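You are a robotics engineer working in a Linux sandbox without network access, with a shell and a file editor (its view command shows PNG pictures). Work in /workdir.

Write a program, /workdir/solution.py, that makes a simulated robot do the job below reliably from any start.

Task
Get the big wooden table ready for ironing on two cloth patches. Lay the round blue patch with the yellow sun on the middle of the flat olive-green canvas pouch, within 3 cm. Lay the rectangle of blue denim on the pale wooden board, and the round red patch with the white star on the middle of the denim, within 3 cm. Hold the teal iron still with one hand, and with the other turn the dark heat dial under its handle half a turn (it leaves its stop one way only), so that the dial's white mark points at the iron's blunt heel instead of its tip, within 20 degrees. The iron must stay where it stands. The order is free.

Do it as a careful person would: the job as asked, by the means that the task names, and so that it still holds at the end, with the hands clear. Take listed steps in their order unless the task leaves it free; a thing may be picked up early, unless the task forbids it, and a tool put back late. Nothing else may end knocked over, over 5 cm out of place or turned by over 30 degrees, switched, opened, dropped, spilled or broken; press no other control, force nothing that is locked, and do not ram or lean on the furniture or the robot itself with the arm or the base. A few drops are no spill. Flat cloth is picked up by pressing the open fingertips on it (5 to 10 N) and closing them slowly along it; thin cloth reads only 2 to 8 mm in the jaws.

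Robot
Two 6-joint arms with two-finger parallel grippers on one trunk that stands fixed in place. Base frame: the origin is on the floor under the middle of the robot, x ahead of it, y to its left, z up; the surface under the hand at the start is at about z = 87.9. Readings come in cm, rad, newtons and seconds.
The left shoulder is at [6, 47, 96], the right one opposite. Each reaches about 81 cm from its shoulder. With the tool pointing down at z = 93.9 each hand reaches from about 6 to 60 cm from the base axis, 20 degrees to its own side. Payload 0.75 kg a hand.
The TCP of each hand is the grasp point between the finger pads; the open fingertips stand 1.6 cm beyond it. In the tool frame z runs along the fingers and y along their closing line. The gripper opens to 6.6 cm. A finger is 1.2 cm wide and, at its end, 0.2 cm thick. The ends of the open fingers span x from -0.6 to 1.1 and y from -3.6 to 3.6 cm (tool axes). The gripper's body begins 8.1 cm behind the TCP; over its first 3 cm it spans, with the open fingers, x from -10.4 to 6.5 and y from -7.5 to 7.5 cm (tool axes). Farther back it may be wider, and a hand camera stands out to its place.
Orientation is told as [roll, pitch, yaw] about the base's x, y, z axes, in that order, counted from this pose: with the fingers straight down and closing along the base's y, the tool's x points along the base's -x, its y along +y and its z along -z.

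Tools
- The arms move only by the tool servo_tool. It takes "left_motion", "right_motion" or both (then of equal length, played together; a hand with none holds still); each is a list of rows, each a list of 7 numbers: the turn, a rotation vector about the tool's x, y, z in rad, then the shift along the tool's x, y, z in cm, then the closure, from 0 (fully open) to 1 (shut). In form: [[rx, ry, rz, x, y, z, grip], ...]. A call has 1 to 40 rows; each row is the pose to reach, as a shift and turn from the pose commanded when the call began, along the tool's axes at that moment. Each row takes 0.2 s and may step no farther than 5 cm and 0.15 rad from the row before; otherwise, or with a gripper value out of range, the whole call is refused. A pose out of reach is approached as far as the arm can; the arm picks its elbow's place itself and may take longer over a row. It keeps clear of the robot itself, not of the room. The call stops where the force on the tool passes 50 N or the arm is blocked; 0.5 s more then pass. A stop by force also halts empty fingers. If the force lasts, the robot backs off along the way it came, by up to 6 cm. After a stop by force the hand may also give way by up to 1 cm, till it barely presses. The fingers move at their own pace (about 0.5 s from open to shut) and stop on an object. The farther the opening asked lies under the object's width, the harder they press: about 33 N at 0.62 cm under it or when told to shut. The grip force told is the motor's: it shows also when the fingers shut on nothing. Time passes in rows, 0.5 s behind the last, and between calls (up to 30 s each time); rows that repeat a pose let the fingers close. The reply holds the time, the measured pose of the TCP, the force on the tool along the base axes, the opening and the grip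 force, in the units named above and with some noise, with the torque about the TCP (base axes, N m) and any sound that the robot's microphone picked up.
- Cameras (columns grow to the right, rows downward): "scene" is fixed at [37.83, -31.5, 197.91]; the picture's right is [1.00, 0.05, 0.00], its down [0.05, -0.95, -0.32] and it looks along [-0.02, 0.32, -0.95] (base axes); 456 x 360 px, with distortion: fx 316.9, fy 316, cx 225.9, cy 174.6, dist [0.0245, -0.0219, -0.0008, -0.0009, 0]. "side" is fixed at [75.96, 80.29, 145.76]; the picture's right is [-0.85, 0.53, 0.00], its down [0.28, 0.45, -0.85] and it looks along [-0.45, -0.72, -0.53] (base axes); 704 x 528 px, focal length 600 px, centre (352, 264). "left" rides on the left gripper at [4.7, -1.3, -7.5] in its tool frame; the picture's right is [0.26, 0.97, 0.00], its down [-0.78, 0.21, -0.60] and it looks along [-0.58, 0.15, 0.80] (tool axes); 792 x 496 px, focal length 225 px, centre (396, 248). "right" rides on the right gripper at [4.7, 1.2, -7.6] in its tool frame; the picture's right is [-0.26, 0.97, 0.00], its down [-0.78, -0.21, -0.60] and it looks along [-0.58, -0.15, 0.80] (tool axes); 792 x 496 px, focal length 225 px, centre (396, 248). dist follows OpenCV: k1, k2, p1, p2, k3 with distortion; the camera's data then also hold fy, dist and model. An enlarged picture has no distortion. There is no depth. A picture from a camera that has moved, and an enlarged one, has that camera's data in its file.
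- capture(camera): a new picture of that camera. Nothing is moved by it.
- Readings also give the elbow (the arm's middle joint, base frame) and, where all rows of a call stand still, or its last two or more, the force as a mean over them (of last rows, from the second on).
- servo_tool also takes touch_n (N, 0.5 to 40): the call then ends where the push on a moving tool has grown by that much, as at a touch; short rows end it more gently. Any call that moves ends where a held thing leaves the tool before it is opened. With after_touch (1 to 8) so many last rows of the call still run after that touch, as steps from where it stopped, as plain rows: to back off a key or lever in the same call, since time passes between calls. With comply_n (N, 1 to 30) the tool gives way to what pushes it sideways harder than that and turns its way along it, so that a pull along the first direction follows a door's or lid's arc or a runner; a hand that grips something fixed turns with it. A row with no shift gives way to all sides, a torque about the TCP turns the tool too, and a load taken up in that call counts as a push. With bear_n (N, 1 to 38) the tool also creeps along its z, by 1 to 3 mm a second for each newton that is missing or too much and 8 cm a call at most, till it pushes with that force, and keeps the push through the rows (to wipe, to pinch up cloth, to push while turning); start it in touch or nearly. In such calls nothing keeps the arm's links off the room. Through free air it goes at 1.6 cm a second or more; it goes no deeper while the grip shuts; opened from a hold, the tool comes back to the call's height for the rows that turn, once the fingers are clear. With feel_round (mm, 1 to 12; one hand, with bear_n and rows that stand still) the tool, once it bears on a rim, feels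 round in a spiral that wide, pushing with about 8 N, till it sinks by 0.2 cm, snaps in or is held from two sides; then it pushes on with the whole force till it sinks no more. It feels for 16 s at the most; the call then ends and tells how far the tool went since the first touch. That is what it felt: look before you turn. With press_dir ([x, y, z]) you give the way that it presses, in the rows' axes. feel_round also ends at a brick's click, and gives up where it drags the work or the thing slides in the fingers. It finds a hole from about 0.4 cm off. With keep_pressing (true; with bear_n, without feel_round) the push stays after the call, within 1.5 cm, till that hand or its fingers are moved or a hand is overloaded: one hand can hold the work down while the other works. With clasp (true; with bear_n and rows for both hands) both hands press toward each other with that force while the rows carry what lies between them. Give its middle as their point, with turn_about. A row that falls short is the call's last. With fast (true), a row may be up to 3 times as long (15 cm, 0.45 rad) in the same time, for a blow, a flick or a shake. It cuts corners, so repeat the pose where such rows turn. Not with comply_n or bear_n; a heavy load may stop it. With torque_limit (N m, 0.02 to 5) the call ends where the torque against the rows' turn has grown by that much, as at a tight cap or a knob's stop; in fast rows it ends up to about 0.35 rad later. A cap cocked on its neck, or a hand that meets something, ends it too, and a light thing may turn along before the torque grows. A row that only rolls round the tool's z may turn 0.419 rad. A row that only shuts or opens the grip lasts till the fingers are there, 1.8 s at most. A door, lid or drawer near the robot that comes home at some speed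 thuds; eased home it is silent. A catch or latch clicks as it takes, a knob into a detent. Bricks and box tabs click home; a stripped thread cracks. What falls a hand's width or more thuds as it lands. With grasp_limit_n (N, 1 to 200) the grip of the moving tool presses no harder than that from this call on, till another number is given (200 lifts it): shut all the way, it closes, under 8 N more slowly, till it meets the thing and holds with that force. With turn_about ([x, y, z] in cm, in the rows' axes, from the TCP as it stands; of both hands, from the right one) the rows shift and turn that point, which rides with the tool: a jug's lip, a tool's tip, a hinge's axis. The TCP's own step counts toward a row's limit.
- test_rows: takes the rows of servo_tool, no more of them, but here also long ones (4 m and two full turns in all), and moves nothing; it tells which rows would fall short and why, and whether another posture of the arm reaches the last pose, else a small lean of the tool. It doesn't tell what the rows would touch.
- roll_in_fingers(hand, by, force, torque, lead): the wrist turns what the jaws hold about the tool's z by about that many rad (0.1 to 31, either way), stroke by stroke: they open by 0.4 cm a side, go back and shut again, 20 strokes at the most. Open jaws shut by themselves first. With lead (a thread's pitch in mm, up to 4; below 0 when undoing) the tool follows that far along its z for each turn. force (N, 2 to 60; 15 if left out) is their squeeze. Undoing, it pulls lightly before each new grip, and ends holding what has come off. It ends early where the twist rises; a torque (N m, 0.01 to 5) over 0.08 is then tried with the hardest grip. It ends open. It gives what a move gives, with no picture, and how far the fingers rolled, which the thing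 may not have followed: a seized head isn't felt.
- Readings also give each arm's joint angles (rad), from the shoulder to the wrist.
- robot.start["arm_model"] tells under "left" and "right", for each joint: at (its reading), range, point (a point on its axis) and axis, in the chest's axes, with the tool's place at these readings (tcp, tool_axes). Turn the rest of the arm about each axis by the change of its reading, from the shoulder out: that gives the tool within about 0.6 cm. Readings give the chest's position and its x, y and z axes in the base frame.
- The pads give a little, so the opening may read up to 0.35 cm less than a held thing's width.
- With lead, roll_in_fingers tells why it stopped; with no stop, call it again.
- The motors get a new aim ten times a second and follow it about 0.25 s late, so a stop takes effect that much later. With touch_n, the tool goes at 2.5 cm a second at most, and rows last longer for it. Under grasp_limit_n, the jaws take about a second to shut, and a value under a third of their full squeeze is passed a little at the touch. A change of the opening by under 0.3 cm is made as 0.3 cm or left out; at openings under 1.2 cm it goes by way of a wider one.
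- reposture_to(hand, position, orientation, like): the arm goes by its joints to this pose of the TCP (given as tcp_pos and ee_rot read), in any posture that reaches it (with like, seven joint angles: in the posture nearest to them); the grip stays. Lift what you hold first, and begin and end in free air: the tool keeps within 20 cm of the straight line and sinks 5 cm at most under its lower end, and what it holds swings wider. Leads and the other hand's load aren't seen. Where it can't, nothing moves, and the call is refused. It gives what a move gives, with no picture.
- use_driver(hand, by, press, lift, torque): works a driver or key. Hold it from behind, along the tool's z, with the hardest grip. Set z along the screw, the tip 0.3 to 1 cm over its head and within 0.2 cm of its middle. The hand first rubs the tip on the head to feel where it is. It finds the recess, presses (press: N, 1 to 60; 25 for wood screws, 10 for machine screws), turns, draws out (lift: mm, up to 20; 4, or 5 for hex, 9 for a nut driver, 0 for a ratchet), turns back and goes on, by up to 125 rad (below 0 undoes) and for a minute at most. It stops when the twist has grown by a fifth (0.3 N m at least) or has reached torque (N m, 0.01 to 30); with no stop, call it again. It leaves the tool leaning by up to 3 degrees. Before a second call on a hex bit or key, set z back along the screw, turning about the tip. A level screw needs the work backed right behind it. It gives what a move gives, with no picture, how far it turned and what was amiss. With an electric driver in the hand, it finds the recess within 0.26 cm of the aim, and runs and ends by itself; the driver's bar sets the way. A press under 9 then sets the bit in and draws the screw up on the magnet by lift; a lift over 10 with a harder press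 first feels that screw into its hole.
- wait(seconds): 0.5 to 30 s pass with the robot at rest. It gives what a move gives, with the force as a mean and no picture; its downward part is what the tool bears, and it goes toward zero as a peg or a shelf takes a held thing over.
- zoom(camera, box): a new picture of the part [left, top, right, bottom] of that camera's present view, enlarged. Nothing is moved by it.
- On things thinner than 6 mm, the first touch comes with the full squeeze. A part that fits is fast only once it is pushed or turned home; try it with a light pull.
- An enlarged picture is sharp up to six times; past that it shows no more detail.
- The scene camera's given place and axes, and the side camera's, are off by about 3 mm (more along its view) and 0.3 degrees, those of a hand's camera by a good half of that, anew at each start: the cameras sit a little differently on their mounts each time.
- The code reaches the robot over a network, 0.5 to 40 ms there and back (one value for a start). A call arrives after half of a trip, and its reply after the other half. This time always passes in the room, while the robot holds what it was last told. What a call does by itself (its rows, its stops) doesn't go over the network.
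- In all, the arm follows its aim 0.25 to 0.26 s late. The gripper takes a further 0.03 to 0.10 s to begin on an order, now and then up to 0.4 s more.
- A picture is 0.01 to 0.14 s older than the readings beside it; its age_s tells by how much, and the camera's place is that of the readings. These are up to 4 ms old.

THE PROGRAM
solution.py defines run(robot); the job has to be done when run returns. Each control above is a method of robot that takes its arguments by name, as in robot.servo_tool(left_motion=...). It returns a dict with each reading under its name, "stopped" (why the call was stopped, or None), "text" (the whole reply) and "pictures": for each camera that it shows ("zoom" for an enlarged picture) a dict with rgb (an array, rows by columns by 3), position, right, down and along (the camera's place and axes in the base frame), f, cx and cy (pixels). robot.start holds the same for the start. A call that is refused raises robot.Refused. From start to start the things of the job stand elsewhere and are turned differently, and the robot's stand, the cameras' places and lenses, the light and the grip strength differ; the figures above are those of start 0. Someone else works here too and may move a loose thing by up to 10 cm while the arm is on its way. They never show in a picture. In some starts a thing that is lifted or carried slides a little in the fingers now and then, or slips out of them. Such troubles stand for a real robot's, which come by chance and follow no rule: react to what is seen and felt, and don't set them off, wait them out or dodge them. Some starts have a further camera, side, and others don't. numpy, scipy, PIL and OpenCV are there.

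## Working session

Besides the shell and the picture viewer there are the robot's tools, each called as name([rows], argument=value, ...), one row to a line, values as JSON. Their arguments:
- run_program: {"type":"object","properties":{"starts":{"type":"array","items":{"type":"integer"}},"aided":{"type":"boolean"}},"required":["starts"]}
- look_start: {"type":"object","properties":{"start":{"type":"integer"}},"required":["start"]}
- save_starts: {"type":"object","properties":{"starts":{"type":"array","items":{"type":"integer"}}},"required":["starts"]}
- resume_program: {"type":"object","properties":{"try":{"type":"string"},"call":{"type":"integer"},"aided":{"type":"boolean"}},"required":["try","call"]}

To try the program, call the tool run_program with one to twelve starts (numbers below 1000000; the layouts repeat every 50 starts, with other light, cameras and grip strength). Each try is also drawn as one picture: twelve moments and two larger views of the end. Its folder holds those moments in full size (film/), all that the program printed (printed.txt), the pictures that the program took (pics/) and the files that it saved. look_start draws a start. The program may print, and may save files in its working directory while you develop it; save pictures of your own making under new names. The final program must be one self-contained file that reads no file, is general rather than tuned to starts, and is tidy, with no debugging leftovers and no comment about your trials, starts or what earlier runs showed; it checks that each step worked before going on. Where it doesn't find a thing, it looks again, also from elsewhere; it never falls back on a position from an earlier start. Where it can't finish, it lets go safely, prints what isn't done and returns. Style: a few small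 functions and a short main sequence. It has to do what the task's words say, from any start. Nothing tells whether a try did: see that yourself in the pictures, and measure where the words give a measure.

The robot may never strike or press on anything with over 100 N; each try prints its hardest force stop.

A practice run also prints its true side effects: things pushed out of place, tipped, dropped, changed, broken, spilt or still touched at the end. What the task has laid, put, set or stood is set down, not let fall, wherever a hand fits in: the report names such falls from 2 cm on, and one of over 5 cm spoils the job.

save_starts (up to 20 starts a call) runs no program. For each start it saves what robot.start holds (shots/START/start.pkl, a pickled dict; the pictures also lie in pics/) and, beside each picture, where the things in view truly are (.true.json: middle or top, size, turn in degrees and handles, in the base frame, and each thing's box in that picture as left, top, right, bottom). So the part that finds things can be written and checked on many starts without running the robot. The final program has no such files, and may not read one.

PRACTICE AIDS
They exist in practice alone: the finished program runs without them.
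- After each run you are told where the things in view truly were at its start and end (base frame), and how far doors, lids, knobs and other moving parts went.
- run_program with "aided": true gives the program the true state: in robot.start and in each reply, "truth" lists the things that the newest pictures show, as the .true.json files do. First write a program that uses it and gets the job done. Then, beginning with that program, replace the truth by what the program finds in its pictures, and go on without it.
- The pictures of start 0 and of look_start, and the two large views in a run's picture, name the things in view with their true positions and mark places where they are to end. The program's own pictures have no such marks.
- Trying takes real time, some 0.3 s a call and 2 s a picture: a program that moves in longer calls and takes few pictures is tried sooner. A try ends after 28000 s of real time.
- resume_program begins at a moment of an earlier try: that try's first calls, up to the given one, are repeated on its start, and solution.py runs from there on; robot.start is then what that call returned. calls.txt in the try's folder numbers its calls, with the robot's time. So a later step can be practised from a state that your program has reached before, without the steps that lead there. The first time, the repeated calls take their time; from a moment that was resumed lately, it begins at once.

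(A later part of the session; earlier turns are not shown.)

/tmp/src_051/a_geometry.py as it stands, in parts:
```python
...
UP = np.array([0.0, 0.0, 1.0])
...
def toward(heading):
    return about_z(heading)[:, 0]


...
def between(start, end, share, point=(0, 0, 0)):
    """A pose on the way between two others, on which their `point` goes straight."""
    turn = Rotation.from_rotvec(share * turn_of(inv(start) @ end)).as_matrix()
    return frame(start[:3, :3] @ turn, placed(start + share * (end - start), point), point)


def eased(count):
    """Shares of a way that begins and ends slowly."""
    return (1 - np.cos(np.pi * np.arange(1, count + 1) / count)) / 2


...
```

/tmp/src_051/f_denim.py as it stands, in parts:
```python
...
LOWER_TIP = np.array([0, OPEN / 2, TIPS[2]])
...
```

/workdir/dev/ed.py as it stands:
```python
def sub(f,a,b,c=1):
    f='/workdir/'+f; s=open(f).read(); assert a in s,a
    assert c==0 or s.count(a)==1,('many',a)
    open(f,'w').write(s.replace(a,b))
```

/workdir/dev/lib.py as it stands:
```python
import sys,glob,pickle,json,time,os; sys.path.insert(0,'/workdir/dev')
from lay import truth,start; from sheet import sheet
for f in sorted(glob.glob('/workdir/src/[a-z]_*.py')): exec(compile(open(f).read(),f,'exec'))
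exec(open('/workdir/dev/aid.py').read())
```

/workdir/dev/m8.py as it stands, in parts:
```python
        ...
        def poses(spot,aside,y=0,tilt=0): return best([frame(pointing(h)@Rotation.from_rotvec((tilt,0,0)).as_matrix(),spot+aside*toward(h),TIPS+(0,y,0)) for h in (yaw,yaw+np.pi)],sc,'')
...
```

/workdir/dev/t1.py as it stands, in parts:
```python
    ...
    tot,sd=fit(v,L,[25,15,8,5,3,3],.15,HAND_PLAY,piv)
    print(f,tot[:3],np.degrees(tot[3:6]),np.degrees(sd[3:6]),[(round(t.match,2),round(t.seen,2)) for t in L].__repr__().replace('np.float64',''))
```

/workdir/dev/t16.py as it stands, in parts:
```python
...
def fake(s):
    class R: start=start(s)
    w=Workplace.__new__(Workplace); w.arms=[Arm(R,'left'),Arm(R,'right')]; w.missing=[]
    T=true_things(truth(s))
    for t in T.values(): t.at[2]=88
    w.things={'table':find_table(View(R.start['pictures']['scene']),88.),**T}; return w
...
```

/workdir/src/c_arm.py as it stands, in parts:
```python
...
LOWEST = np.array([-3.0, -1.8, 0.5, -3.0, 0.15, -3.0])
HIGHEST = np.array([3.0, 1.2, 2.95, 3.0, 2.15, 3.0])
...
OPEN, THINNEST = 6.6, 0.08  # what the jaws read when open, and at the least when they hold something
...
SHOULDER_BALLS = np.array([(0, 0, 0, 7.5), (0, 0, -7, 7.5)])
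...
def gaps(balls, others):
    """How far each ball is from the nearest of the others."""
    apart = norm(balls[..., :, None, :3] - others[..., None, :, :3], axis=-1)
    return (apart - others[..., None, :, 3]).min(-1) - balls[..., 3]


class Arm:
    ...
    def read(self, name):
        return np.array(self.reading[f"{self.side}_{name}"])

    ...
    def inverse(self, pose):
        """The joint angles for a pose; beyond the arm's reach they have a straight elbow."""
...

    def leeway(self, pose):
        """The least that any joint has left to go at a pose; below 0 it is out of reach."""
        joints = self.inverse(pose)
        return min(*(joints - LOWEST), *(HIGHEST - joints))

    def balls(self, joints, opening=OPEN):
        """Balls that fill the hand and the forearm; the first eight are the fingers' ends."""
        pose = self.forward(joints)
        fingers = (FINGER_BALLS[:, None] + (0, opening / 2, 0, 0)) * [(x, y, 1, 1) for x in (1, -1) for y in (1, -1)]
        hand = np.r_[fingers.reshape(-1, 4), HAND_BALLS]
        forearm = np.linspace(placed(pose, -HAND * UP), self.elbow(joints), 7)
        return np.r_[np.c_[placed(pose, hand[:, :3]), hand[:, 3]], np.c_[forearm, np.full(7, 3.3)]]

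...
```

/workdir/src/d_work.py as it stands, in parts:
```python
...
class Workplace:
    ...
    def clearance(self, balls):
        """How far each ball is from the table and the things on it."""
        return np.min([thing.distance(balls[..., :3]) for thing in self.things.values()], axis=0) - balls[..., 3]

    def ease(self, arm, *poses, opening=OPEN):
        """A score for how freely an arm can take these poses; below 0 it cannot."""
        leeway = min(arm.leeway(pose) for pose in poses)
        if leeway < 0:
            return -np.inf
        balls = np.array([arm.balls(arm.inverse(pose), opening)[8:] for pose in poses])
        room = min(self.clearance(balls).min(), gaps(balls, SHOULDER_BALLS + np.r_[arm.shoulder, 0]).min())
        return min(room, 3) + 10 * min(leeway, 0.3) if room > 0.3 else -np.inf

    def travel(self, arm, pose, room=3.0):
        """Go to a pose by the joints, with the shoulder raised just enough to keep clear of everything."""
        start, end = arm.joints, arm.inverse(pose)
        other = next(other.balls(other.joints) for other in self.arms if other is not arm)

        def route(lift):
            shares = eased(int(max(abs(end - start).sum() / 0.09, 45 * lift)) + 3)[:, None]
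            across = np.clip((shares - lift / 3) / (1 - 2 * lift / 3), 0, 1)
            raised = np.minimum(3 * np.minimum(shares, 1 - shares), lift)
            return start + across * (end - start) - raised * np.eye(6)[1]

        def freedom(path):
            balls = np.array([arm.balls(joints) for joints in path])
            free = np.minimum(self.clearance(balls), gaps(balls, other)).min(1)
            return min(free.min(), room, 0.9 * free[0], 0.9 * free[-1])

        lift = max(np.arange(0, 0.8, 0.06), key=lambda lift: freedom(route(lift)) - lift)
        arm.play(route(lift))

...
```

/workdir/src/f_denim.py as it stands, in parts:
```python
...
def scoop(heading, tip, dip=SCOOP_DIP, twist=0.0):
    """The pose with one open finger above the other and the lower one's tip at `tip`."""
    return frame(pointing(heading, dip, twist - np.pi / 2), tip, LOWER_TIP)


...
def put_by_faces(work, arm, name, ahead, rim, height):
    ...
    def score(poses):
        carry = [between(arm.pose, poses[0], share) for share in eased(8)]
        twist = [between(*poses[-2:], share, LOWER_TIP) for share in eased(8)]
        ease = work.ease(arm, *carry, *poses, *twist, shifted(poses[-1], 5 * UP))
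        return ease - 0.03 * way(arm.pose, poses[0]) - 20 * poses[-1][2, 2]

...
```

```bash
cd /workdir/dev && cat lay.py; cat t16.py | head -50; cat m12.py m9.py; ls ../shots | wc -l
```

```text
import pickle,json,glob,os,numpy as np,cv2
def truth(n):
    T={}
    for f in sorted(glob.glob(f'/workdir/shots/{n}/pics/*.true.json')):
        for t in json.load(open(f))['things']:
            T.setdefault((t['name'],tuple(t['centre'])),t)
    return list(T.values())
def start(n): return pickle.load(open(f'/workdir/shots/{n}/start.pkl','rb'))
if __name__=='__main__':
  ims=[]
  for n in range(20):
    s=start(n);T=truth(n)
    print(n,list(s['pictures']),s['pictures']['scene']['position'],s['pictures']['scene']['rgb'].shape,s['pictures']['scene']['f'],s['pictures']['left']['rgb'].shape,s['pictures']['left']['f'],s['left_tcp_pos'],s['right_tcp_pos'],s['chest position'])
    for t in T:
        if t['name'] in('yarn core','thread cone'): continue
        print('    ',t['name'],t['centre'],t.get('size'),t.get('yaw'),t.get('foot_top_z'),t.get('now'),t.get('axis'),t.get('shut_open'))
    ims.append(cv2.resize(s['pictures']['scene']['rgb'],(456,360)))
  for k in range(2):
    g=np.vstack([np.hstack(ims[k*12+r*4:k*12+r*4+4]) for r in range(3 if k==0 else 2)])
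    cv2.imwrite(f'dev/g{k}.png',g[...,::-1])
# plan every laying step offline on true places
from lib import *
class Stop(Exception): pass
def fake(s):
    class R: start=start(s)
    w=Workplace.__new__(Workplace); w.arms=[Arm(R,'left'),Arm(R,'right')]; w.missing=[]
    T=true_things(truth(s))
    for t in T.values(): t.at[2]=88
    w.things={'table':find_table(View(R.start['pictures']['scene']),88.),**T}; return w
import lib
def sl(w,a,t,stops): raise Stop([np.round(s-t.at)[:2].tolist() for s in stops])
lib.slide=sl
if __name__=='__main__':
  for s in range(30):
    w=fake(s); o=[]; t0=time.time()
    for n in ('denim','red patch'):
        a=w.arm_for(w[n],w['board'])
        try: slide_over_edge(w,a,w[n],w['table'].yaw+np.arange(-.8,.81,.1)); o.append('none')
        except (Stop,Setback) as e: o.append(a.side[0]+str(e))
        w['denim'].at=w['board'].top
    r=[]
    for n,b in (('denim','board'),('red patch','denim'),('blue patch','pouch')):
        k=0
        for h in np.arange(0,6.2,.785):
            w[n].at=w[b].top-3.5*toward(h); a=w.arm_for(w[n]); a.set_jaws=lambda *x:(_ for _ in ()).throw(Stop())
            try: nudge(w,w[n],w[b].at)
            except Stop: k+=1
            except Setback: pass
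        w[n].at=w[b].top; r.append(k)
    print(s,*o,r,round(time.time()-t0,1))
_mt=mark_turn
def mark_turn(view,iron,expected):
    t=_mt(view,iron,expected); NP[0]+=1; log('   MARK',NP[0],None if t is None else round(np.degrees(t)),'exp',round(np.degrees(expected)),'true',TR.get('iron heat dial',{}).get('now'))
    cv2.imwrite(f'mark{NP[0]:03d}.jpg',draw(view,[iron])); return t
_init=Setback.__init__
def _si(s,*a): log('SETBACK',*a); _init(s,*a)
Setback.__init__=_si
_survey=Workplace.survey; PUT=[]
def _wrap(f):
    def g(work,arm,name,*a):
        f(work,arm,name,*a); PUT.append((name,heading_of(arm.pose[:3,2] if a else -arm.pose[:3,0]),np.round(a,1),round(np.arcsin(-arm.pose[2,2]),2)))
    return g
put_by_faces=_wrap(put_by_faces); put_by_rim=_wrap(put_by_rim)
def survey(w):
    _survey(w); s=''
    while PUT and TR:
        n,h,a,d=PUT.pop(); s=f'PUT {n[:3]} '+str((about_z(-h)@(np.array(TR[TRUE[n]]['centre'])-TR[TRUE[BASES[n][-1]]]['centre']))[:2].round(1))+f' {a} {d}'
    log('SURVEY',*[f'{off_centre(w,n):.1f}' for n in BASES],round(np.degrees(w.dial_turn)),'' if w.mark_seen else '?',*w.missing,s)
Workplace.survey=survey
_run=run
def run(robot):
    _run(Spy(robot))
STEPS[:]=['blue patch']
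_mt=mark_turn
def mark_turn(view,iron,expected):
    t=_mt(view,iron,expected); NP[0]+=1; log('   MARK',NP[0],None if t is None else round(np.degrees(t)),'exp',round(np.degrees(expected)),'true',TR.get('iron heat dial',{}).get('now'))
    cv2.imwrite(f'mark{NP[0]:03d}.jpg',draw(view,[iron])); return t
_init=Setback.__init__
def _si(s,*a): log('SETBACK',*a); _init(s,*a)
Setback.__init__=_si
_survey=Workplace.survey; PUT=[]
def _wrap(f):
    def g(work,arm,name,*a):
        f(work,arm,name,*a); PUT.append((name,heading_of(arm.pose[:3,2] if a else -arm.pose[:3,0]),np.round(a,1),round(np.arcsin(-arm.pose[2,2]),2)))
    return g
put_by_faces=_wrap(put_by_faces); put_by_rim=_wrap(put_by_rim)
def survey(w):
    _survey(w); s=''
    while PUT and TR:
        n,h,a,d=PUT.pop(); s=f'PUT {n[:3]} '+str((about_z(-h)@(np.array(TR[TRUE[n]]['centre'])-TR[TRUE[BASES[n][-1]]]['centre']))[:2].round(1))+f' {a} {d}'
    log('SURVEY',*[f'{off_centre(w,n):.1f}' for n in BASES],round(np.degrees(w.dial_turn)),'' if w.mark_seen else '?',*w.missing,s)
Workplace.survey=survey
_run=run
def run(robot):
    _run(Spy(robot))
del STEPS[:2]; MOST_TRIES=4
30
```

```bash
cd /workdir/dev && sed -i 's/w.things=copy.deepcopy(T0); t=w\[n\]/w.things=copy.deepcopy(T0); w.missing=[]; t=w[n]/' ks.py && time OMP_NUM_THREADS=1 timeout 560 python3 ks.py 3
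```

```text
9 v1 den [ 41. -46.]>[ 28. -24.] []
real	3m54.076s
user	7m42.681s
sys	0m1.042s
```

```bash
cd /workdir/dev && cat > t22.py <<'E'
from ks import *
w=fake(0); a=w.arms[1]
for top,h in (([45.9,-24.4,90],105),([47.5,-22.4,90],101),([45.9,-24.4,90],120),([47.5,-22.4,90],116)):
  h=np.radians(h); top=np.array(top)
  for dip in (.9,1.2):
    p,q=scoop(h,top-4.5*toward(h)+UP),scoop(h,top-5.6*toward(h)+1.1*UP,dip,1.35)
    print(p[:3,3].round(1),dip,[round(a.leeway(between(p,q,s,LOWER_TIP)),2) for s in np.linspace(0,1,9)],a.inverse(p).round(2),a.inverse(q).round(2))
E
python3 t22.py | sed 's/np.float64//g'
```

```text
[ 46.9 -28.2  94.6] 0.9 [(0.37), (0.19), (-0.0), (-0.09), (0.1), (0.3), (0.49), (0.68), (0.68)] [0.06 0.47 1.6  0.95 1.45 2.63] [ 0.12  0.52  1.41  0.68  1.38 -2.13]
[ 46.9 -28.2  94.6] 1.2 [(0.37), (0.18), (-0.02), (-0.05), (0.18), (0.41), (0.64), (0.77), (0.73)] [0.06 0.47 1.6  0.95 1.45 2.63] [ 0.24  0.47  1.39  0.38  1.31 -1.92]
[ 48.3 -26.3  94.6] 0.9 [(0.31), (0.13), (-0.07), (-0.02), (0.17), (0.37), (0.57), (0.68), (0.66)] [0.1  0.48 1.58 0.99 1.37 2.69] [ 0.15  0.54  1.38  0.69  1.33 -2.05]
[ 48.3 -26.3  94.6] 1.2 [(0.31), (0.12), (-0.09), (0.03), (0.27), (0.5), (0.74), (0.73), (0.69)] [0.1  0.48 1.58 0.99 1.37 2.69] [ 0.26  0.51  1.33  0.38  1.3  -1.82]
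[ 47.9 -27.8  94.6] 0.9 [(0.41), (0.23), (0.05), (-0.13), (0.04), (0.22), (0.41), (0.54), (0.52)] [0.1  0.63 1.32 0.86 1.68 2.59] [ 0.16  0.68  1.14  0.62  1.6  -2.23]
[ 47.9 -27.8  94.6] 1.2 [(0.41), (0.23), (0.05), (-0.14), (0.06), (0.27), (0.48), (0.65), (0.62)] [0.1  0.63 1.32 0.86 1.68 2.59] [ 0.26  0.58  1.2   0.36  1.47 -2.11]
[ 49.2 -26.   94.6] 0.9 [(0.34), (0.16), (-0.02), (-0.08), (0.11), (0.3), (0.49), (0.52), (0.49)] [0.12 0.64 1.29 0.9  1.62 2.66] [ 0.18  0.71  1.08  0.64  1.57 -2.14]
[ 49.2 -26.   94.6] 1.2 [(0.34), (0.16), (-0.02), (-0.06), (0.14), (0.36), (0.57), (0.61), (0.57)] [0.12 0.64 1.29 0.9  1.62 2.66] [ 0.28  0.63  1.11  0.37  1.47 -2.01]
```

```bash
cd /workdir && python3 - <<'E'
import sys; sys.path.insert(0,'dev')
from ed import sub
f='src/d_work.py'
a=open(f).read(); i=a.index('    def ease('); j=a.index('    def travel(')
a=a[:i]+'''    def ease(self, arm, *poses, opening=OPEN):
        """A score for how freely an arm can go through these poses; below 0 it cannot."""
        path = np.array([arm.inverse(pose) for pose in poses])
        leeway = np.minimum(path - LOWEST, HIGHEST - path).min()
        if leeway < 0 or abs(np.diff(path, axis=0)).max() > 2.5:
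            return -np.inf
        balls = np.array([arm.balls(joints, opening)[8:] for joints in path])
        room = min(self.clearance(balls).min(), gaps(balls, SHOULDER_BALLS + np.r_[arm.shoulder, 0]).min())
        return min(room, 3) + 10 * min(leeway, 0.3) if room > 0.3 else -np.inf

'''+a[j:]
open(f,'w').write(a)
f='src/c_arm.py'
a=open(f).read(); i=a.index('    def leeway('); j=a.index('    def balls(')
open(f,'w').write(a[:i]+a[j:])
sub('src/f_denim.py',"LOWER_TIP) for share in eased(8)]","LOWER_TIP) for share in eased(3)]")
sub('src/f_denim.py',"*carry, *poses, *twist,","*carry, *poses[1:-1], *twist,")
E
grep -n "leeway\|\.ease(" src/*.py; dev/mk m12
```

```text
src/d_work.py:121:        leeway = np.minimum(path - LOWEST, HIGHEST - path).min()
src/d_work.py:122:        if leeway < 0 or abs(np.diff(path, axis=0)).max() > 2.5:
src/d_work.py:126:        return min(room, 3) + 10 * min(leeway, 0.3) if room > 0.3 else -np.inf
src/e_patch.py:17:    return work.ease(arm, *poses) - 12 * abs(pose[2, 0]) - 0.3 * abs(arm.inverse(pose)[5])
src/e_patch.py:45:        ease = work.ease(arm, pose, shifted(pose, 6 * UP - 2 * pose[:3, 0]))
src/f_denim.py:36:        return work.ease(arm, *way_in, under, shifted(under, 10 * UP)) + 3 * bite(thing, under) + rim - corner
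src/f_denim.py:171:        ease = work.ease(arm, *carry, *poses[1:-1], *twist, shifted(poses[-1], 5 * UP))
src/g_dial.py:28:        eases = [work.ease(arm, *(shifted(pose, by) for by in way_to_dial(pose)), opening=5) for pose in poses]
src/g_dial.py:45:            if (ease := work.ease(arm, *(shifted(pose, by) for by in way_to_handle(pose)))) > 0:
1385 solution.py
```

run_program(starts=[7,10,25,13,18,26,19,22,60,75,104,111], aided=true)

```text
start 7: the program ran to its end; ended at 73 s after 40 calls; force stops 0; side effects: none; picture: runs/053_start7/film.png
truly, at the start (base frame, cm): iron-on patch middle [38.2, 34.4, 88.4], turned 110.0 degrees; stiff canvas pouch middle [55.4, 36.1, 89.3], turned -94.0 degrees; stiffened denim cuff middle [34.4, -29.4, 88.4], turned -85.0 degrees; sanded sign board middle [51.0, -21.8, 89.3], turned -94.0 degrees; sew-on patch middle [38.0, -10.3, 88.4], turned -78.0 degrees; iron middle [44.7, 13.5, 95.9], turned -15.0 degrees; iron heat dial middle [46.1, 13.1, 96.2], turned to 0.0 degrees (shut 0.0, open 270.0); thread cone middle [64.8, -51.9, 94.0], turned -145.0 degrees; yarn core middle [63.4, -44.7, 90.8], turned -94.0 degrees; yarn core middle [63.8, -38.8, 90.8], turned -94.0 degrees; yarn core middle [64.3, -32.8, 90.8], turned -94.0 degrees
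truly, at the end (base frame, cm): iron-on patch middle [55.7, 35.8, 90.4], turned 125.0 degrees; stiff canvas pouch middle [55.3, 36.1, 89.3], turned -94.0 degrees; stiffened denim cuff middle [34.4, -29.4, 88.4], turned -85.0 degrees; sanded sign board middle [51.0, -21.8, 89.3], turned -94.0 degrees; sew-on patch middle [38.0, -10.3, 88.4], turned -78.0 degrees; iron middle [44.7, 13.5, 95.9], turned -15.0 degrees; iron heat dial middle [46.1, 13.1, 96.2], turned to 0.0 degrees (shut 0.0, open 270.0)
truly, parts that move: iron heat dial turns from 0 (shut) to 270 (open) degrees: 0 at the start, 0 to 0 on the way, 0 at the end
The table is ready for ironing.

start 10: the program ran to its end; ended at 75 s after 42 calls; force stops 0; side effects: none; picture: runs/053_start10/film.png
truly, at the start (base frame, cm): iron-on patch middle [40.7, 34.1, 88.9], turned -121.0 degrees; stiff canvas pouch middle [57.4, 33.7, 89.7], turned -105.0 degrees; stiffened denim cuff middle [34.4, -28.1, 88.9], turned 176.0 degrees; sanded sign board middle [50.4, -27.2, 89.7], turned -96.0 degrees; sew-on patch middle [37.8, -15.0, 88.9], turned 7.0 degrees; iron middle [41.1, 4.1, 96.3], turned 82.0 degrees; iron heat dial middle [41.4, 5.6, 96.6], turned to 0.0 degrees (shut 0.0, open 270.0); yarn core middle [61.9, -50.7, 91.2], turned -96.0 degrees; yarn core middle [62.6, -44.7, 91.2], turned -96.0 degrees; thread cone middle [63.1, -57.8, 94.5], turned -147.0 degrees; yarn core middle [63.3, -38.7, 91.2], turned -96.0 degrees
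truly, at the end (base frame, cm): iron-on patch middle [57.7, 33.4, 90.9], turned -121.0 degrees; stiff canvas pouch middle [57.4, 33.7, 89.7], turned -105.0 degrees; stiffened denim cuff middle [34.4, -28.1, 88.9], turned 176.0 degrees; sanded sign board middle [50.4, -27.2, 89.7], turned -96.0 degrees; sew-on patch middle [37.8, -15.0, 88.9], turned 7.0 degrees; iron middle [41.1, 4.1, 96.3], turned 82.0 degrees; iron heat dial middle [41.4, 5.6, 96.6], turned to 0.0 degrees (shut 0.0, open 270.0)
truly, parts that move: iron heat dial turns from 0 (shut) to 270 (open) degrees: 0 at the start, 0 to 0 on the way, 0 at the end
The table is ready for ironing.

start 25: the program ran to its end; ended at 69 s after 39 calls; force stops 0; side effects: none; picture: runs/053_start25/film.png
truly, at the start (base frame, cm): iron-on patch middle [36.1, 32.0, 88.8], turned 63.0 degrees; stiff canvas pouch middle [47.6, 39.0, 89.6], turned 87.0 degrees; stiffened denim cuff middle [38.4, -38.4, 88.8], turned -87.0 degrees; sanded sign board middle [53.4, -25.8, 89.6], turned 98.0 degrees; sew-on patch middle [33.3, -15.8, 88.8], turned 132.0 degrees; iron middle [44.4, 5.1, 96.2], turned 20.0 degrees; iron heat dial middle [45.8, 5.6, 96.5], turned to 0.0 degrees (shut 0.0, open 270.0)
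truly, at the end (base frame, cm): iron-on patch middle [48.2, 38.4, 90.8], turned 77.0 degrees; stiff canvas pouch middle [47.5, 38.9, 89.6], turned 88.0 degrees; stiffened denim cuff middle [38.4, -38.4, 88.8], turned -87.0 degrees; sanded sign board middle [53.4, -25.8, 89.6], turned 98.0 degrees; sew-on patch middle [33.3, -15.8, 88.8], turned 132.0 degrees; iron middle [44.4, 5.1, 96.2], turned 20.0 degrees; iron heat dial middle [45.8, 5.6, 96.5], turned to 0.0 degrees (shut 0.0, open 270.0)
truly, parts that move: iron heat dial turns from 0 (shut) to 270 (open) degrees: 0 at the start, 0 to 0 on the way, 0 at the end
The table is ready for ironing.

start 13: the program ran to its end; ended at 79 s after 39 calls; force stops 0; side effects: none; picture: runs/053_start13/film.png
truly, at the start (base frame, cm): iron-on patch middle [37.5, 35.1, 87.6], turned 41.0 degrees; stiff canvas pouch middle [54.9, 42.7, 88.5], turned -74.0 degrees; stiffened denim cuff middle [36.8, -44.8, 87.6], turned 80.0 degrees; sanded sign board middle [49.1, -26.7, 88.5], turned 65.0 degrees; sew-on patch middle [33.1, -22.6, 87.6], turned -37.0 degrees; iron middle [54.9, 5.2, 95.1], turned -103.0 degrees; iron heat dial middle [54.6, 3.8, 95.4], turned to 0.0 degrees (shut 0.0, open 270.0)
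truly, at the end (base frame, cm): iron-on patch middle [54.9, 42.8, 89.6], turned 61.0 degrees; stiff canvas pouch middle [54.9, 42.7, 88.5], turned -74.0 degrees; stiffened denim cuff middle [36.8, -44.8, 87.6], turned 80.0 degrees; sanded sign board middle [49.1, -26.7, 88.5], turned 65.0 degrees; sew-on patch middle [33.1, -22.6, 87.6], turned -37.0 degrees; iron middle [54.9, 5.2, 95.1], turned -103.0 degrees; iron heat dial middle [54.6, 3.8, 95.4], turned to 0.0 degrees (shut 0.0, open 270.0)
truly, parts that move: iron heat dial turns from 0 (shut) to 270 (open) degrees: 0 at the start, 0 to 0 on the way, 0 at the end
The table is ready for ironing.

start 18: the program ran to its end; ended at 66 s after 38 calls; force stops 0; side effects: none; picture: runs/053_start18/film.png
truly, at the start (base frame, cm): iron-on patch middle [33.4, 42.4, 87.8], turned -160.0 degrees; stiff canvas pouch middle [46.4, 56.8, 88.6], turned -6.0 degrees; stiffened denim cuff middle [33.8, -28.4, 87.8], turned 103.0 degrees; sanded sign board middle [49.7, -13.7, 88.6], turned -91.0 degrees; sew-on patch middle [34.5, -7.6, 87.8], turned -79.0 degrees; iron middle [40.5, 18.6, 95.2], turned -162.0 degrees; iron heat dial middle [39.1, 18.1, 95.5], turned to 0.0 degrees (shut 0.0, open 270.0); thread cone middle [65.1, -43.0, 93.4], turned -142.0 degrees; yarn core middle [63.2, -36.0, 90.1], turned -91.0 degrees
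truly, at the end (base frame, cm): iron-on patch middle [46.5, 57.1, 89.8], turned -139.0 degrees; stiff canvas pouch middle [46.4, 56.8, 88.6], turned -6.0 degrees; stiffened denim cuff middle [33.8, -28.4, 87.8], turned 103.0 degrees; sanded sign board middle [49.7, -13.7, 88.6], turned -91.0 degrees; sew-on patch middle [34.5, -7.6, 87.8], turned -79.0 degrees; iron middle [40.5, 18.6, 95.2], turned -162.0 degrees; iron heat dial middle [39.1, 18.1, 95.5], turned to 0.0 degrees (shut 0.0, open 270.0)
truly, parts that move: iron heat dial turns from 0 (shut) to 270 (open) degrees: 0 at the start, 0 to 0 on the way, 0 at the end
The table is ready for ironing.

start 26: the program ran to its end; ended at 73 s after 40 calls; force stops 0; side effects: none; picture: runs/053_start26/film.png
truly, at the start (base frame, cm): iron-on patch middle [31.8, 42.0, 88.2], turned 132.0 degrees; stiff canvas pouch middle [47.3, 38.8, 89.1], turned 77.0 degrees; stiffened denim cuff middle [30.2, -19.7, 88.2], turned -10.0 degrees; sanded sign board middle [45.3, -17.8, 89.1], turned 93.0 degrees; sew-on patch middle [33.5, -8.9, 88.2], turned 6.0 degrees; iron middle [39.3, 8.9, 95.6], turned 147.0 degrees; iron heat dial middle [38.0, 9.7, 96.0], turned to 0.0 degrees (shut 0.0, open 270.0); thread cone middle [61.3, -46.6, 93.8], turned -143.0 degrees; yarn core middle [59.5, -39.5, 90.6], turned -92.0 degrees; yarn core middle [59.8, -33.5, 90.6], turned -92.0 degrees; thread cone middle [62.9, 18.4, 93.8], turned 112.0 degrees; thread cone middle [62.5, 9.4, 93.8], turned 24.0 degrees; yarn core middle [60.0, -27.5, 90.6], turned -92.0 degrees; wound bobbin middle [62.3, 27.8, 89.0], turned -92.0 degrees
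truly, at the end (base frame, cm): iron-on patch middle [47.1, 39.1, 90.2], turned 135.0 degrees; stiff canvas pouch middle [47.2, 38.8, 89.1], turned 77.0 degrees; stiffened denim cuff middle [30.2, -19.7, 88.2], turned -10.0 degrees; sanded sign board middle [45.3, -17.8, 89.1], turned 93.0 degrees; sew-on patch middle [33.5, -8.9, 88.2], turned 6.0 degrees; iron middle [39.3, 8.9, 95.6], turned 147.0 degrees; iron heat dial middle [38.0, 9.7, 96.0], turned to 0.0 degrees (shut 0.0, open 270.0)
truly, parts that move: iron heat dial turns from 0 (shut) to 270 (open) degrees: 0 at the start, 0 to 0 on the way, 0 at the end
The table is ready for ironing.

start 19: the program ran to its end; ended at 241 s after 122 calls; force stops 0; side effects: none; picture: runs/053_start19/film.png
truly, at the start (base frame, cm): iron-on patch middle [38.9, 47.8, 87.7], turned -143.0 degrees; stiff canvas pouch middle [47.4, 35.2, 88.6], turned -174.0 degrees; stiffened denim cuff middle [36.7, -26.7, 87.7], turned -16.0 degrees; sanded sign board middle [51.1, -21.7, 88.6], turned -91.0 degrees; sew-on patch middle [34.1, -12.3, 87.7], turned 93.0 degrees; iron middle [43.8, 6.5, 95.1], turned -40.0 degrees; iron heat dial middle [44.9, 5.6, 95.5], turned to 0.0 degrees (shut 0.0, open 270.0); yarn core middle [64.9, -43.9, 90.1], turned -91.0 degrees; thread cone middle [66.8, -50.9, 93.3], turned -141.0 degrees; thread cone middle [66.4, 14.1, 93.3], turned 113.0 degrees; yarn core middle [65.0, -37.9, 90.1], turned -91.0 degrees
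truly, at the end (base frame, cm): iron-on patch middle [47.2, 35.3, 89.7], turned -171.0 degrees; stiff canvas pouch middle [48.1, 34.7, 88.6], turned -174.0 degrees; stiffened denim cuff middle [36.7, -26.7, 87.7], turned -16.0 degrees; sanded sign board middle [51.1, -21.7, 88.6], turned -91.0 degrees; sew-on patch middle [34.1, -12.3, 87.7], turned 93.0 degrees; iron middle [43.8, 6.5, 95.1], turned -40.0 degrees; iron heat dial middle [44.9, 5.6, 95.5], turned to 0.0 degrees (shut 0.0, open 270.0)
truly, parts that move: iron heat dial turns from 0 (shut) to 270 (open) degrees: 0 at the start, 0 to 0 on the way, 0 at the end
Setback: the blue patch is not in the jaws, which read 0.0 cm.
Setback: the left arm was stopped: stopped in row 12 (left hand): the held thing left the tool; the commanded pose is now the measured one.
The table is ready for ironing.

start 22: the program ran to its end; ended at 111 s after 64 calls; force stops 0; side effects: none; picture: runs/053_start22/film.png
truly, at the start (base frame, cm): iron-on patch middle [33.5, 38.7, 87.3], turned -20.0 degrees; stiff canvas pouch middle [50.4, 42.1, 88.2], turned -98.0 degrees; stiffened denim cuff middle [37.2, -22.2, 87.3], turned -57.0 degrees; sanded sign board middle [53.1, -18.8, 88.2], turned -88.0 degrees; sew-on patch middle [35.9, -10.1, 87.3], turned -42.0 degrees; iron middle [43.1, 19.7, 94.7], turned 1.0 degrees; iron heat dial middle [44.6, 19.7, 95.1], turned to 0.0 degrees (shut 0.0, open 270.0)
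truly, at the end (base frame, cm): iron-on patch middle [50.8, 41.5, 89.3], turned -18.0 degrees; stiff canvas pouch middle [50.3, 42.1, 88.2], turned -98.0 degrees; stiffened denim cuff middle [37.2, -22.2, 87.3], turned -57.0 degrees; sanded sign board middle [53.1, -18.8, 88.2], turned -88.0 degrees; sew-on patch middle [35.9, -10.1, 87.3], turned -42.0 degrees; iron middle [43.1, 19.7, 94.7], turned 1.0 degrees; iron heat dial middle [44.6, 19.7, 95.1], turned to 0.0 degrees (shut 0.0, open 270.0)
truly, parts that move: iron heat dial turns from 0 (shut) to 270 (open) degrees: 0 at the start, 0 to 0 on the way, 0 at the end
Setback: the left arm was stopped: stopped in row 4 (left hand): the held thing left the tool; the commanded pose is now the measured one.
The table is ready for ironing.

start 60: the program ran to its end; ended at 74 s after 39 calls; force stops 0; side effects: none; picture: runs/053_start60/film.png
truly, at the start (base frame, cm): iron-on patch middle [40.7, 34.1, 88.9], turned -121.0 degrees; stiff canvas pouch middle [57.4, 33.7, 89.7], turned -105.0 degrees; stiffened denim cuff middle [34.4, -28.1, 88.9], turned 176.0 degrees; sanded sign board middle [50.4, -27.2, 89.7], turned -96.0 degrees; sew-on patch middle [37.8, -15.0, 88.9], turned 7.0 degrees; iron middle [41.1, 4.1, 96.3], turned 82.0 degrees; iron heat dial middle [41.4, 5.6, 96.6], turned to 0.0 degrees (shut 0.0, open 270.0); yarn core middle [61.9, -50.7, 91.2], turned -96.0 degrees; yarn core middle [62.6, -44.7, 91.2], turned -96.0 degrees; thread cone middle [63.1, -57.8, 94.5], turned -147.0 degrees; yarn core middle [63.3, -38.7, 91.2], turned -96.0 degrees
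truly, at the end (base frame, cm): iron-on patch middle [57.7, 33.5, 90.9], turned -136.0 degrees; stiff canvas pouch middle [57.4, 33.7, 89.7], turned -105.0 degrees; stiffened denim cuff middle [34.4, -28.1, 88.9], turned 176.0 degrees; sanded sign board middle [50.4, -27.2, 89.7], turned -96.0 degrees; sew-on patch middle [37.8, -15.0, 88.9], turned 7.0 degrees; iron middle [41.1, 4.1, 96.3], turned 82.0 degrees; iron heat dial middle [41.4, 5.6, 96.6], turned to 0.0 degrees (shut 0.0, open 270.0)
truly, parts that move: iron heat dial turns from 0 (shut) to 270 (open) degrees: 0 at the start, 0 to 0 on the way, 0 at the end
The table is ready for ironing.

start 75: the program ran to its end; ended at 234 s after 132 calls; force stops 0; side effects: none; picture: runs/053_start75/film.png
truly, at the start (base frame, cm): iron-on patch middle [36.1, 32.0, 88.8], turned 63.0 degrees; stiff canvas pouch middle [47.6, 39.0, 89.6], turned 87.0 degrees; stiffened denim cuff middle [38.4, -38.4, 88.8], turned -87.0 degrees; sanded sign board middle [53.4, -25.8, 89.6], turned 98.0 degrees; sew-on patch middle [33.3, -15.8, 88.8], turned 132.0 degrees; iron middle [44.4, 5.1, 96.2], turned 20.0 degrees; iron heat dial middle [45.8, 5.6, 96.5], turned to 0.0 degrees (shut 0.0, open 270.0)
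truly, at the end (base frame, cm): iron-on patch middle [49.2, 39.4, 90.8], turned 115.0 degrees; stiff canvas pouch middle [48.8, 39.3, 89.6], turned 88.0 degrees; stiffened denim cuff middle [38.4, -38.4, 88.8], turned -87.0 degrees; sanded sign board middle [53.4, -25.8, 89.6], turned 98.0 degrees; sew-on patch middle [33.3, -15.8, 88.8], turned 132.0 degrees; iron middle [44.4, 5.1, 96.2], turned 20.0 degrees; iron heat dial middle [45.8, 5.6, 96.5], turned to 0.0 degrees (shut 0.0, open 270.0)
truly, parts that move: iron heat dial turns from 0 (shut) to 270 (open) degrees: 0 at the start, 0 to 0 on the way, 0 at the end
Setback: the blue patch is not in the jaws, which read 0.1 cm.
Setback: the blue patch is not in the jaws, which read 0.0 cm.
Setback: the blue patch is not in the jaws, which read 0.0 cm.
Setback: the left arm was stopped: stopped in row 1 (left hand): the held thing left the tool; the commanded pose is now the measured one.
The table is ready for ironing.

start 104: the program ran to its end; ended at 69 s after 40 calls; force stops 0; side effects: none; picture: runs/053_start104/film.png
truly, at the start (base frame, cm): iron-on patch middle [32.1, 26.5, 88.3], turned -29.0 degrees; stiff canvas pouch middle [46.0, 29.7, 89.1], turned -88.0 degrees; stiffened denim cuff middle [30.7, -35.9, 88.3], turned -142.0 degrees; sanded sign board middle [46.3, -25.1, 89.1], turned -89.0 degrees; sew-on patch middle [35.0, -4.7, 88.3], turned 177.0 degrees; iron middle [35.1, 9.3, 95.7], turned 172.0 degrees; iron heat dial middle [33.6, 9.5, 96.0], turned to 0.0 degrees (shut 0.0, open 270.0); yarn core middle [60.8, -46.7, 90.6], turned -89.0 degrees; yarn core middle [60.6, -40.8, 90.6], turned -89.0 degrees; thread cone middle [62.9, -53.7, 93.9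], turned -139.0 degrees; yarn core middle [60.5, -34.8, 90.6], turned -89.0 degrees; thread cone middle [60.5, 11.3, 93.9], turned 115.0 degrees; thread cone middle [60.7, 2.3, 93.9], turned 28.0 degrees
truly, at the end (base frame, cm): iron-on patch middle [46.4, 29.5, 90.3], turned -16.0 degrees; stiff canvas pouch middle [46.0, 29.7, 89.1], turned -88.0 degrees; stiffened denim cuff middle [30.7, -35.9, 88.3], turned -142.0 degrees; sanded sign board middle [46.3, -25.1, 89.1], turned -89.0 degrees; sew-on patch middle [35.0, -4.7, 88.3], turned 177.0 degrees; iron middle [35.1, 9.3, 95.7], turned 172.0 degrees; iron heat dial middle [33.6, 9.5, 96.0], turned to 0.0 degrees (shut 0.0, open 270.0); leather label middle [54.4, 58.1, 88.3], turned -89.0 degrees; badge blank with artwork middle [54.0, 79.6, 88.9], turned -89.0 degrees
truly, parts that move: iron heat dial turns from 0 (shut) to 270 (open) degrees: 0 at the start, 0 to 0 on the way, 0 at the end
The table is ready for ironing.

start 111: the program ran to its end; ended at 68 s after 38 calls; force stops 0; side effects: none; picture: runs/053_start111/film.png
truly, at the start (base frame, cm): iron-on patch middle [39.3, 49.8, 89.1], turned -78.0 degrees; stiff canvas pouch middle [52.7, 39.7, 90.0], turned -176.0 degrees; stiffened denim cuff middle [37.0, -20.9, 89.1], turned -132.0 degrees; sanded sign board middle [52.9, -15.3, 90.0], turned -91.0 degrees; sew-on patch middle [36.1, -6.6, 89.1], turned 52.0 degrees; iron middle [45.8, 6.7, 96.5], turned -9.0 degrees; iron heat dial middle [47.3, 6.5, 96.9], turned to 0.0 degrees (shut 0.0, open 270.0); thread cone middle [68.3, -44.6, 94.7], turned -142.0 degrees
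truly, at the end (base frame, cm): iron-on patch middle [52.6, 40.1, 91.1], turned -92.0 degrees; stiff canvas pouch middle [52.5, 39.8, 90.0], turned -176.0 degrees; stiffened denim cuff middle [37.0, -20.9, 89.1], turned -132.0 degrees; sanded sign board middle [52.9, -15.3, 90.0], turned -91.0 degrees; sew-on patch middle [36.1, -6.6, 89.1], turned 52.0 degrees; iron middle [45.8, 6.7, 96.5], turned -9.0 degrees; iron heat dial middle [47.3, 6.5, 96.9], turned to 0.0 degrees (shut 0.0, open 270.0)
truly, parts that move: iron heat dial turns from 0 (shut) to 270 (open) degrees: 0 at the start, 0 to 0 on the way, 0 at the end
The table is ready for ironing.
```

```bash
cd /workdir && for s in 19 75 22; do echo == $s; grep -A1 -e "glide<take_by_rim" -e "grip<take" -e "SETBACK" -e "touch_down<take" -e "look.*blue patch m" runs/053_start$s/log.txt | grep -v -e "^--" -e withdraw -e settle | sed -e 's/<[a-z_<]* / /' -e 's/  */ /g' | sed -e ":a;N;\$!ba;s/\\n err/ err/g"| cut -c1-175; done; grep -H "grip<take" runs/053*/log.txt | sed -e 's/\/log.*gap//' | tr '\n' ';'
```

```text
== 19
 look 7 [-0.3 0.4 1. ] [ 3.4 0.4 -0.6] blue patch m1.00 s1.00 at [39.1 49. ] -0 d0.4 true [38.9, 47.8, 87.7] yaw -143.0 tilt 0 |pou 0.9 0.4
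 look 8 [ 0.1 0.1 -0.2] [-0.1 0.3 0.3] blue patch m1.00 s1.00 at [39. 48.8] -0 d0.2 true [38.9, 47.8, 87.7] yaw -143.0 tilt 0 |pou 0.7 0.3
19 35.4 l touch_down 10 [-0. -0. -0. 0.] [42.15, 47.93, 89.32] F [1.1, 0.8, 8.3] gap 6.32 0.2 
20 37.5 l glide 8 [ 2.7 0.2 -0.1 0. ] [40.12, 47.84, 89.35] F [22.2, -1.0, 7.7] gap 6.3 0.0  err [ 0.7 -0.1 -0. ] [ -3 12 -15 1 -7 16]
21 42.0 l set_jaws 1 [-0. -0. -0. 1.] [39.65, 48.51, 89.19] F [8.3, 6.3, 4.3] gap 0.0 21.4 
SETBACK the blue patch is not in the jaws, which read 0.0 cm
 look 15 [0.1 0.1 0.4] [-0.4 0.2 -0.7] blue patch m0.94 s1.00 at [34.7 50. ] -2 d0.4 true [34.9, 48.5, 87.7] yaw -153.0 tilt 0 |tab 1.0 0.4
 look 16 [ 0. 0. -0.1] [-0.4 0.2 0.1] blue patch m0.93 s1.00 at [34.7 49.8] -3 d0.2 true [34.9, 48.5, 87.7] yaw -153.0 tilt 0 |tab 1.0 0.5
39 72.7 l touch_down 10 [-0. 0. 0. 0.] [34.98, 52.03, 89.22] F [2.7, -0.2, 10.9] gap 6.32 0.4 
40 74.8 l glide 8 [2.7 0.2 0.1 0. ] [34.95, 50.19, 89.2] F [11.5, 12.5, 8.2] gap 6.32 0.6  err [ 0.1 0.9 -0. ] [15 8 -8 27 2 19]
41 75.7 l set_jaws 1 [-0. 0. 0. 1.] [34.92, 50.03, 89.2] F [9.3, 10.6, 6.6] gap 6.23 10.6 
42 77.0 l glide 4 [ 0.1 -0.6 -4.6 1. ] [34.86, 49.29, 92.85] F [-0.8, 0.7, -10.1] gap 6.21 10.2  err [-0.1 -0.7 0.2] [-13 -6 0 -19 11 -13]
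SETBACK the left arm was stopped: stopped in row 12 (left hand): the held thing left the tool; the commanded pose is now the measured one
 look 23 [ 0. 0.3 -0.1] [-0.7 0.4 0. ] blue patch m0.99 s1.00 at [42.2 41.7] -0 d0.2 true [42.0, 40.2, 89.7] yaw -165.0 tilt 0 |tab 1.0 0.4 |pou 0.9 0.7
 look 24 [-0. 0.1 -0.1] [-0.2 0.1 0. ] blue patch m1.00 s0.78 at [42.2 41.7] -1 d0.1 true [42.0, 40.2, 89.7] yaw -165.0 tilt 0 |tab 1.0 0.5 |pou 0.8 0.4
 look 31 [0. 0.1 0.1] [-0.2 0.3 0.1] blue patch m0.97 s1.00 at [43.3 39.1] 4 d0.1 true [43.1, 37.5, 89.7] yaw -176.0 tilt 0 |tab 1.0 0.5 |pou 1.0 0.7
 look 32 [-0. 0.1 -0.1] [-0. -0.1 -0. ] blue patch m1.00 s0.74 at [43.3 39.1] 3 d0.0 true [43.1, 37.5, 89.7] yaw -176.0 tilt 0 |tab 1.0 0.6 |pou 1.0 0.4
 look 39 [ 0. -0. 0.] [-0.1 -0. -0.1] blue patch m0.90 s1.00 at [45.4 37.8] 7 d0.1 true [45.2, 36.2, 89.7] yaw -173.0 tilt 0 |tab 1.0 0.5 |pou 1.0 0.7
 look 40 [-0. 0.1 -0. ] [-0. -0. 0.1] blue patch m1.00 s0.76 at [45.4 37.8] 6 d0.1 true [45.2, 36.2, 89.7] yaw -173.0 tilt 0 |tab 1.0 0.5 |pou 1.0 0.5
== 75
 look 7 [ 0.3 0.2 -0.3] [-0.7 2.4 -1.7] blue patch m0.75 s1.00 at [35.8 31.9] 2 d0.3 true [36.1, 32.0, 88.8] yaw 63.0 tilt 0 |tab 1.0 0.6 |iro 0.7 0.4 |pou 1.0 0.3 |den 0.9 0.
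 look 8 [-0.1 -0. -0. ] [ 0.1 -0.3 -0.5] blue patch m0.86 s1.00 at [35.9 32. ] 2 d0.2 true [36.1, 32.0, 88.8] yaw 63.0 tilt 0 |tab 0.9 0.6 |iro 0.7 0.3 |pou 0.9 0.2 |den 0.8 0
18 29.2 l touch_down 10 [-0. 0. -0. 0.] [36.15, 28.9, 90.34] F [3.9, -2.2, 12.1] gap 6.31 0.5 
19 31.4 l glide 8 [2.7 0.1 0. 0. ] [36.12, 30.96, 90.33] F [11.0, -12.8, 7.8] gap 6.3 0.0  err [ 0. -0.7 0. ] [-11 9 -13 -11 3 -12]
20 34.9 l set_jaws 1 [0. 0. 0. 1.] [36.11, 31.69, 90.26] F [1.7, 0.4, 3.1] gap 0.07 0.0 
SETBACK the blue patch is not in the jaws, which read 0.1 cm
 look 16 [0.1 0. 0. ] [0.1 0.2 0.2] blue patch m0.79 s1.00 at [35.5 36.1] 2 d0.4 true [35.7, 36.1, 88.8] yaw 96.0 tilt 0 |tab 1.0 0.6 |iro 0.8 0.5 |pou 1.0 0.5 |den 0.8 0.4 |r
 look 17 [-0. 0.1 -0. ] [ 0.1 -0.3 -0.3] blue patch m0.85 s1.00 at [35.7 36.3] 5 d0.2 true [35.7, 36.1, 88.8] yaw 96.0 tilt 0 |tab 0.9 0.6 |iro 0.7 0.3 |pou 1.0 0.3 |red 0.9 0
41 71.0 l touch_down 10 [ 0. 0. -0. 0.] [36.1, 32.91, 90.33] F [1.8, -0.2, 6.9] gap 6.31 0.2 
42 73.1 l glide 8 [2.7 0.1 0. 0. ] [35.89, 35.05, 90.34] F [12.6, -10.8, 9.4] gap 6.28 0.0  err [ 0.1 -0.6 0.1] [-11 5 -9 -12 0 -17]
43 76.7 l set_jaws 1 [-0. 0. 0. 1.] [35.77, 35.67, 90.26] F [4.0, -2.9, 4.6] gap 0.04 0.0 
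SETBACK the blue patch is not in the jaws, which read 0.0 cm
 look 24 [ 0.3 -0.1 -0. ] [1.1 0.7 0.5] blue patch m0.86 s1.00 at [35. 40.3] 2 d0.5 true [35.2, 40.1, 88.8] yaw 118.0 tilt 0 |tab 1.0 0.6 |pou 1.0 0.2
 look 25 [-0. 0. -0.1] [-0.4 -0.2 -0.1] blue patch m0.93 s1.00 at [35.1 40.2] -1 d0.2 true [35.2, 40.1, 88.8] yaw 118.0 tilt 0 |tab 1.0 0.6 |pou 1.0 0.2
63 113.6 l touch_down 10 [0. 0. 0. 0.] [35.42, 43.23, 90.4] F [1.3, -0.2, 9.4] gap 6.31 0.1 
64 115.7 l glide 8 [ 2.8 -0.5 -0.4 0. ] [35.22, 41.03, 90.42] F [-8.4, 8.3, 8.1] gap 6.33 0.4  err [0.1 0.5 0.1] [ 8 -5 3 13 -5 17]
65 120.5 l set_jaws 1 [ 0. 0. -0. 1.] [35.38, 40.53, 90.53] F [-12.0, 3.5, 5.9] gap 0.0 11.1 
SETBACK the blue patch is not in the jaws, which read 0.0 cm
 look 32 [-0.2 -0.1 0. ] [-0.6 -0. -0. ] blue patch m0.87 s1.00 at [37.9 37.6] -4 d0.4 true [38.1, 37.8, 88.8] yaw 131.0 tilt 0 |tab 1.0 0.5 |iro 0.7 0.6 |pou 0.9 0.5 |den 1.0
 look 33 [-0.1 0.1 -0.1] [ 0.2 -0.5 -0.1] blue patch m0.96 s0.95 at [38. 37.7] -5 d0.1 true [38.1, 37.8, 88.8] yaw 131.0 tilt 0 |tab 1.0 0.5 |iro 0.7 0.3 |pou 0.9 0.3 |red 0.8
88 161.2 l touch_down 10 [ 0. -0. -0. 0.] [37.58, 34.77, 90.24] F [-6.9, 0.4, 8.4] gap 6.25 0.1 
89 163.3 l glide 8 [2.8 0.2 0. 0. ] [37.95, 36.99, 90.25] F [8.9, -10.3, 7.2] gap 6.24 0.0  err [ 0.2 -0.5 -0. ] [ -8 14 -17 -7 8 10]
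90 164.8 l set_jaws 1 [0. 0. 0. 1.] [38.06, 37.39, 90.26] F [-1.0, 0.8, 0.2] gap 3.23 0.2 stopped in row 1 (left hand): the held thing left the tool; the commanded pose is now
SETBACK the left arm was stopped: stopped in row 1 (left hand): the held thing left the tool; the commanded pose is now the measured one
 look 41 [ 0.2 -0.2 0.1] [0.5 0.8 0.4] blue patch m0.91 s1.00 at [38.4 42.1] -1 d0.4 true [38.5, 42.1, 88.8] yaw 120.0 tilt 0 |pou 0.9 0.8
 look 42 [-0.1 0. -0.1] [-0.1 -0.9 0.2] blue patch m0.91 s1.00 at [38.6 42.1] -0 d0.2 true [38.5, 42.1, 88.8] yaw 120.0 tilt 0 |pou 0.8 0.6
111 201.8 l touch_down 10 [-0. -0. -0. 0.] [41.94, 42.31, 90.39] F [-9.9, 0.4, 8.6] gap 6.28 0.1 
112 203.9 l glide 8 [3.3 0. 0.3 0. ] [39.61, 42.38, 90.29] F [17.2, 0.1, 7.8] gap 6.28 0.3  err [ 0.4 0.1 -0.1] [ 4 11 -9 0 -3 -16]
113 204.7 l set_jaws 1 [-0. 0. -0. 1.] [39.51, 42.32, 90.31] F [16.9, -0.9, 8.5] gap 6.19 12.0 
114 206.0 l glide 4 [-0.5 -0. -4.9 1. ] [39.0, 42.33, 93.8] F [-0.6, 1.3, -10.3] gap 6.19 11.8  err [-0.5 -0.1 0. ] [-3 -6 7 0 11 2]
== 22
 look 7 [ 0.1 -0.1 1.4] [-0.2 0.4 -0.2] blue patch m0.86 s1.00 at [33.3 38.5] -4 d0.4 true [33.5, 38.7, 87.3] yaw -20.0 tilt 0 |tab 0.9 0.7 |iro 0.6 0.6 |pou 1.0 0.6 |den 0.8 
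 look 8 [-0.3 0.1 -0.2] [ 0. -1. -0.4] blue patch m0.86 s1.00 at [33.7 38.4] -6 d0.3 true [33.5, 38.7, 87.3] yaw -20.0 tilt 0 |tab 0.9 0.6 |iro 0.6 0.3 |pou 1.0 0.3 |den 1.0 0
20 36.7 l touch_down 10 [0. 0. 0. 0.] [33.6, 35.48, 88.93] F [-9.7, 4.3, 6.6] gap 6.36 2.1 
21 38.8 l glide 8 [ 2.9 -0.5 0.4 0. ] [33.63, 36.97, 88.88] F [10.3, -17.7, 10.1] gap 6.3 0.0  err [-0.1 -1.1 -0. ] [-22 9 -10 -27 4 -34]
22 39.7 l set_jaws 1 [ 0. -0. 0. 1.] [33.54, 37.02, 88.87] F [9.9, -15.3, 10.4] gap 6.11 9.9 
23 41.7 l glide 4 [-0.2 0.5 -4.7 1. ] [33.72, 38.01, 92.31] F [1.6, 0.2, -0.2] gap 4.32 0.0 stopped in row 4 (left hand): the held thing left the tool; the commanded pose is n
SETBACK the left arm was stopped: stopped in row 4 (left hand): the held thing left the tool; the commanded pose is now the measured one
 look 15 [0.2 0. 0.2] [0.2 0.8 0.2] blue patch m0.86 s1.00 at [33.6 40. ] -4 d0.6 true [33.7, 40.1, 87.3] yaw -20.0 tilt 0 |tab 0.9 0.7 |iro 0.6 0.5 |pou 1.0 0.5 |den 0.9 0.6 
 look 16 [-0.2 0.2 -0.1] [-0.1 -0.7 -0.2] blue patch m0.86 s1.00 at [33.9 40. ] -6 d0.3 true [33.7, 40.1, 87.3] yaw -20.0 tilt 0 |tab 0.9 0.6 |iro 0.6 0.3 |pou 1.0 0.3 |den 1.
44 78.3 l touch_down 10 [-0. 0. 0. 0.] [33.56, 36.96, 88.87] F [-9.2, 3.7, 8.5] gap 6.37 2.3 
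45 80.4 l glide 8 [ 2.8 -0.3 0.2 0. ] [33.75, 38.39, 88.84] F [8.9, -17.8, 8.7] gap 6.32 1.2  err [ 0. -1.3 0. ] [-25 9 -11 -31 0 -39]
46 81.1 l set_jaws 1 [ 0. -0. -0. 1.] [33.74, 38.62, 88.87] F [3.3, -11.8, 6.7] gap 6.25 9.1 
47 82.4 l glide 4 [-0.2 0.5 -4.6 1. ] [33.98, 39.58, 92.25] F [2.7, 0.6, -10.3] gap 6.24 9.9  err [ 0.2 1. -0.1] [16 -1 5 29 -5 21]
runs/053_start10 6.24 10.1 ;runs/053_start104 6.21 10.6 ;runs/053_start111 6.22 9.5 ;runs/053_start13 6.22 10.1 ;runs/053_start18 6.23 10.2 ;runs/053_start19 0.0 21.4 ;runs/053_start19 6.23 10.6 ;runs/053_start22 6.11 9.9 ;runs/053_start22 6.25 9.1 ;runs/053_start25 6.21 9.9 ;runs/053_start26 6.26 9.8 ;runs/053_start60 6.23 9.5 ;runs/053_start7 5.32 9.2 ;runs/053_start75 0.07 0.0 ;runs/053_start75 0.04 0.0 ;runs/053_start75 0.0 11.1 ;runs/053_start75 3.23 0.2 stopped in row 1 (left hand): the held thing left the tool; the commanded pose is now the measured one;runs/053_start75 6.19 12.0 ;
```

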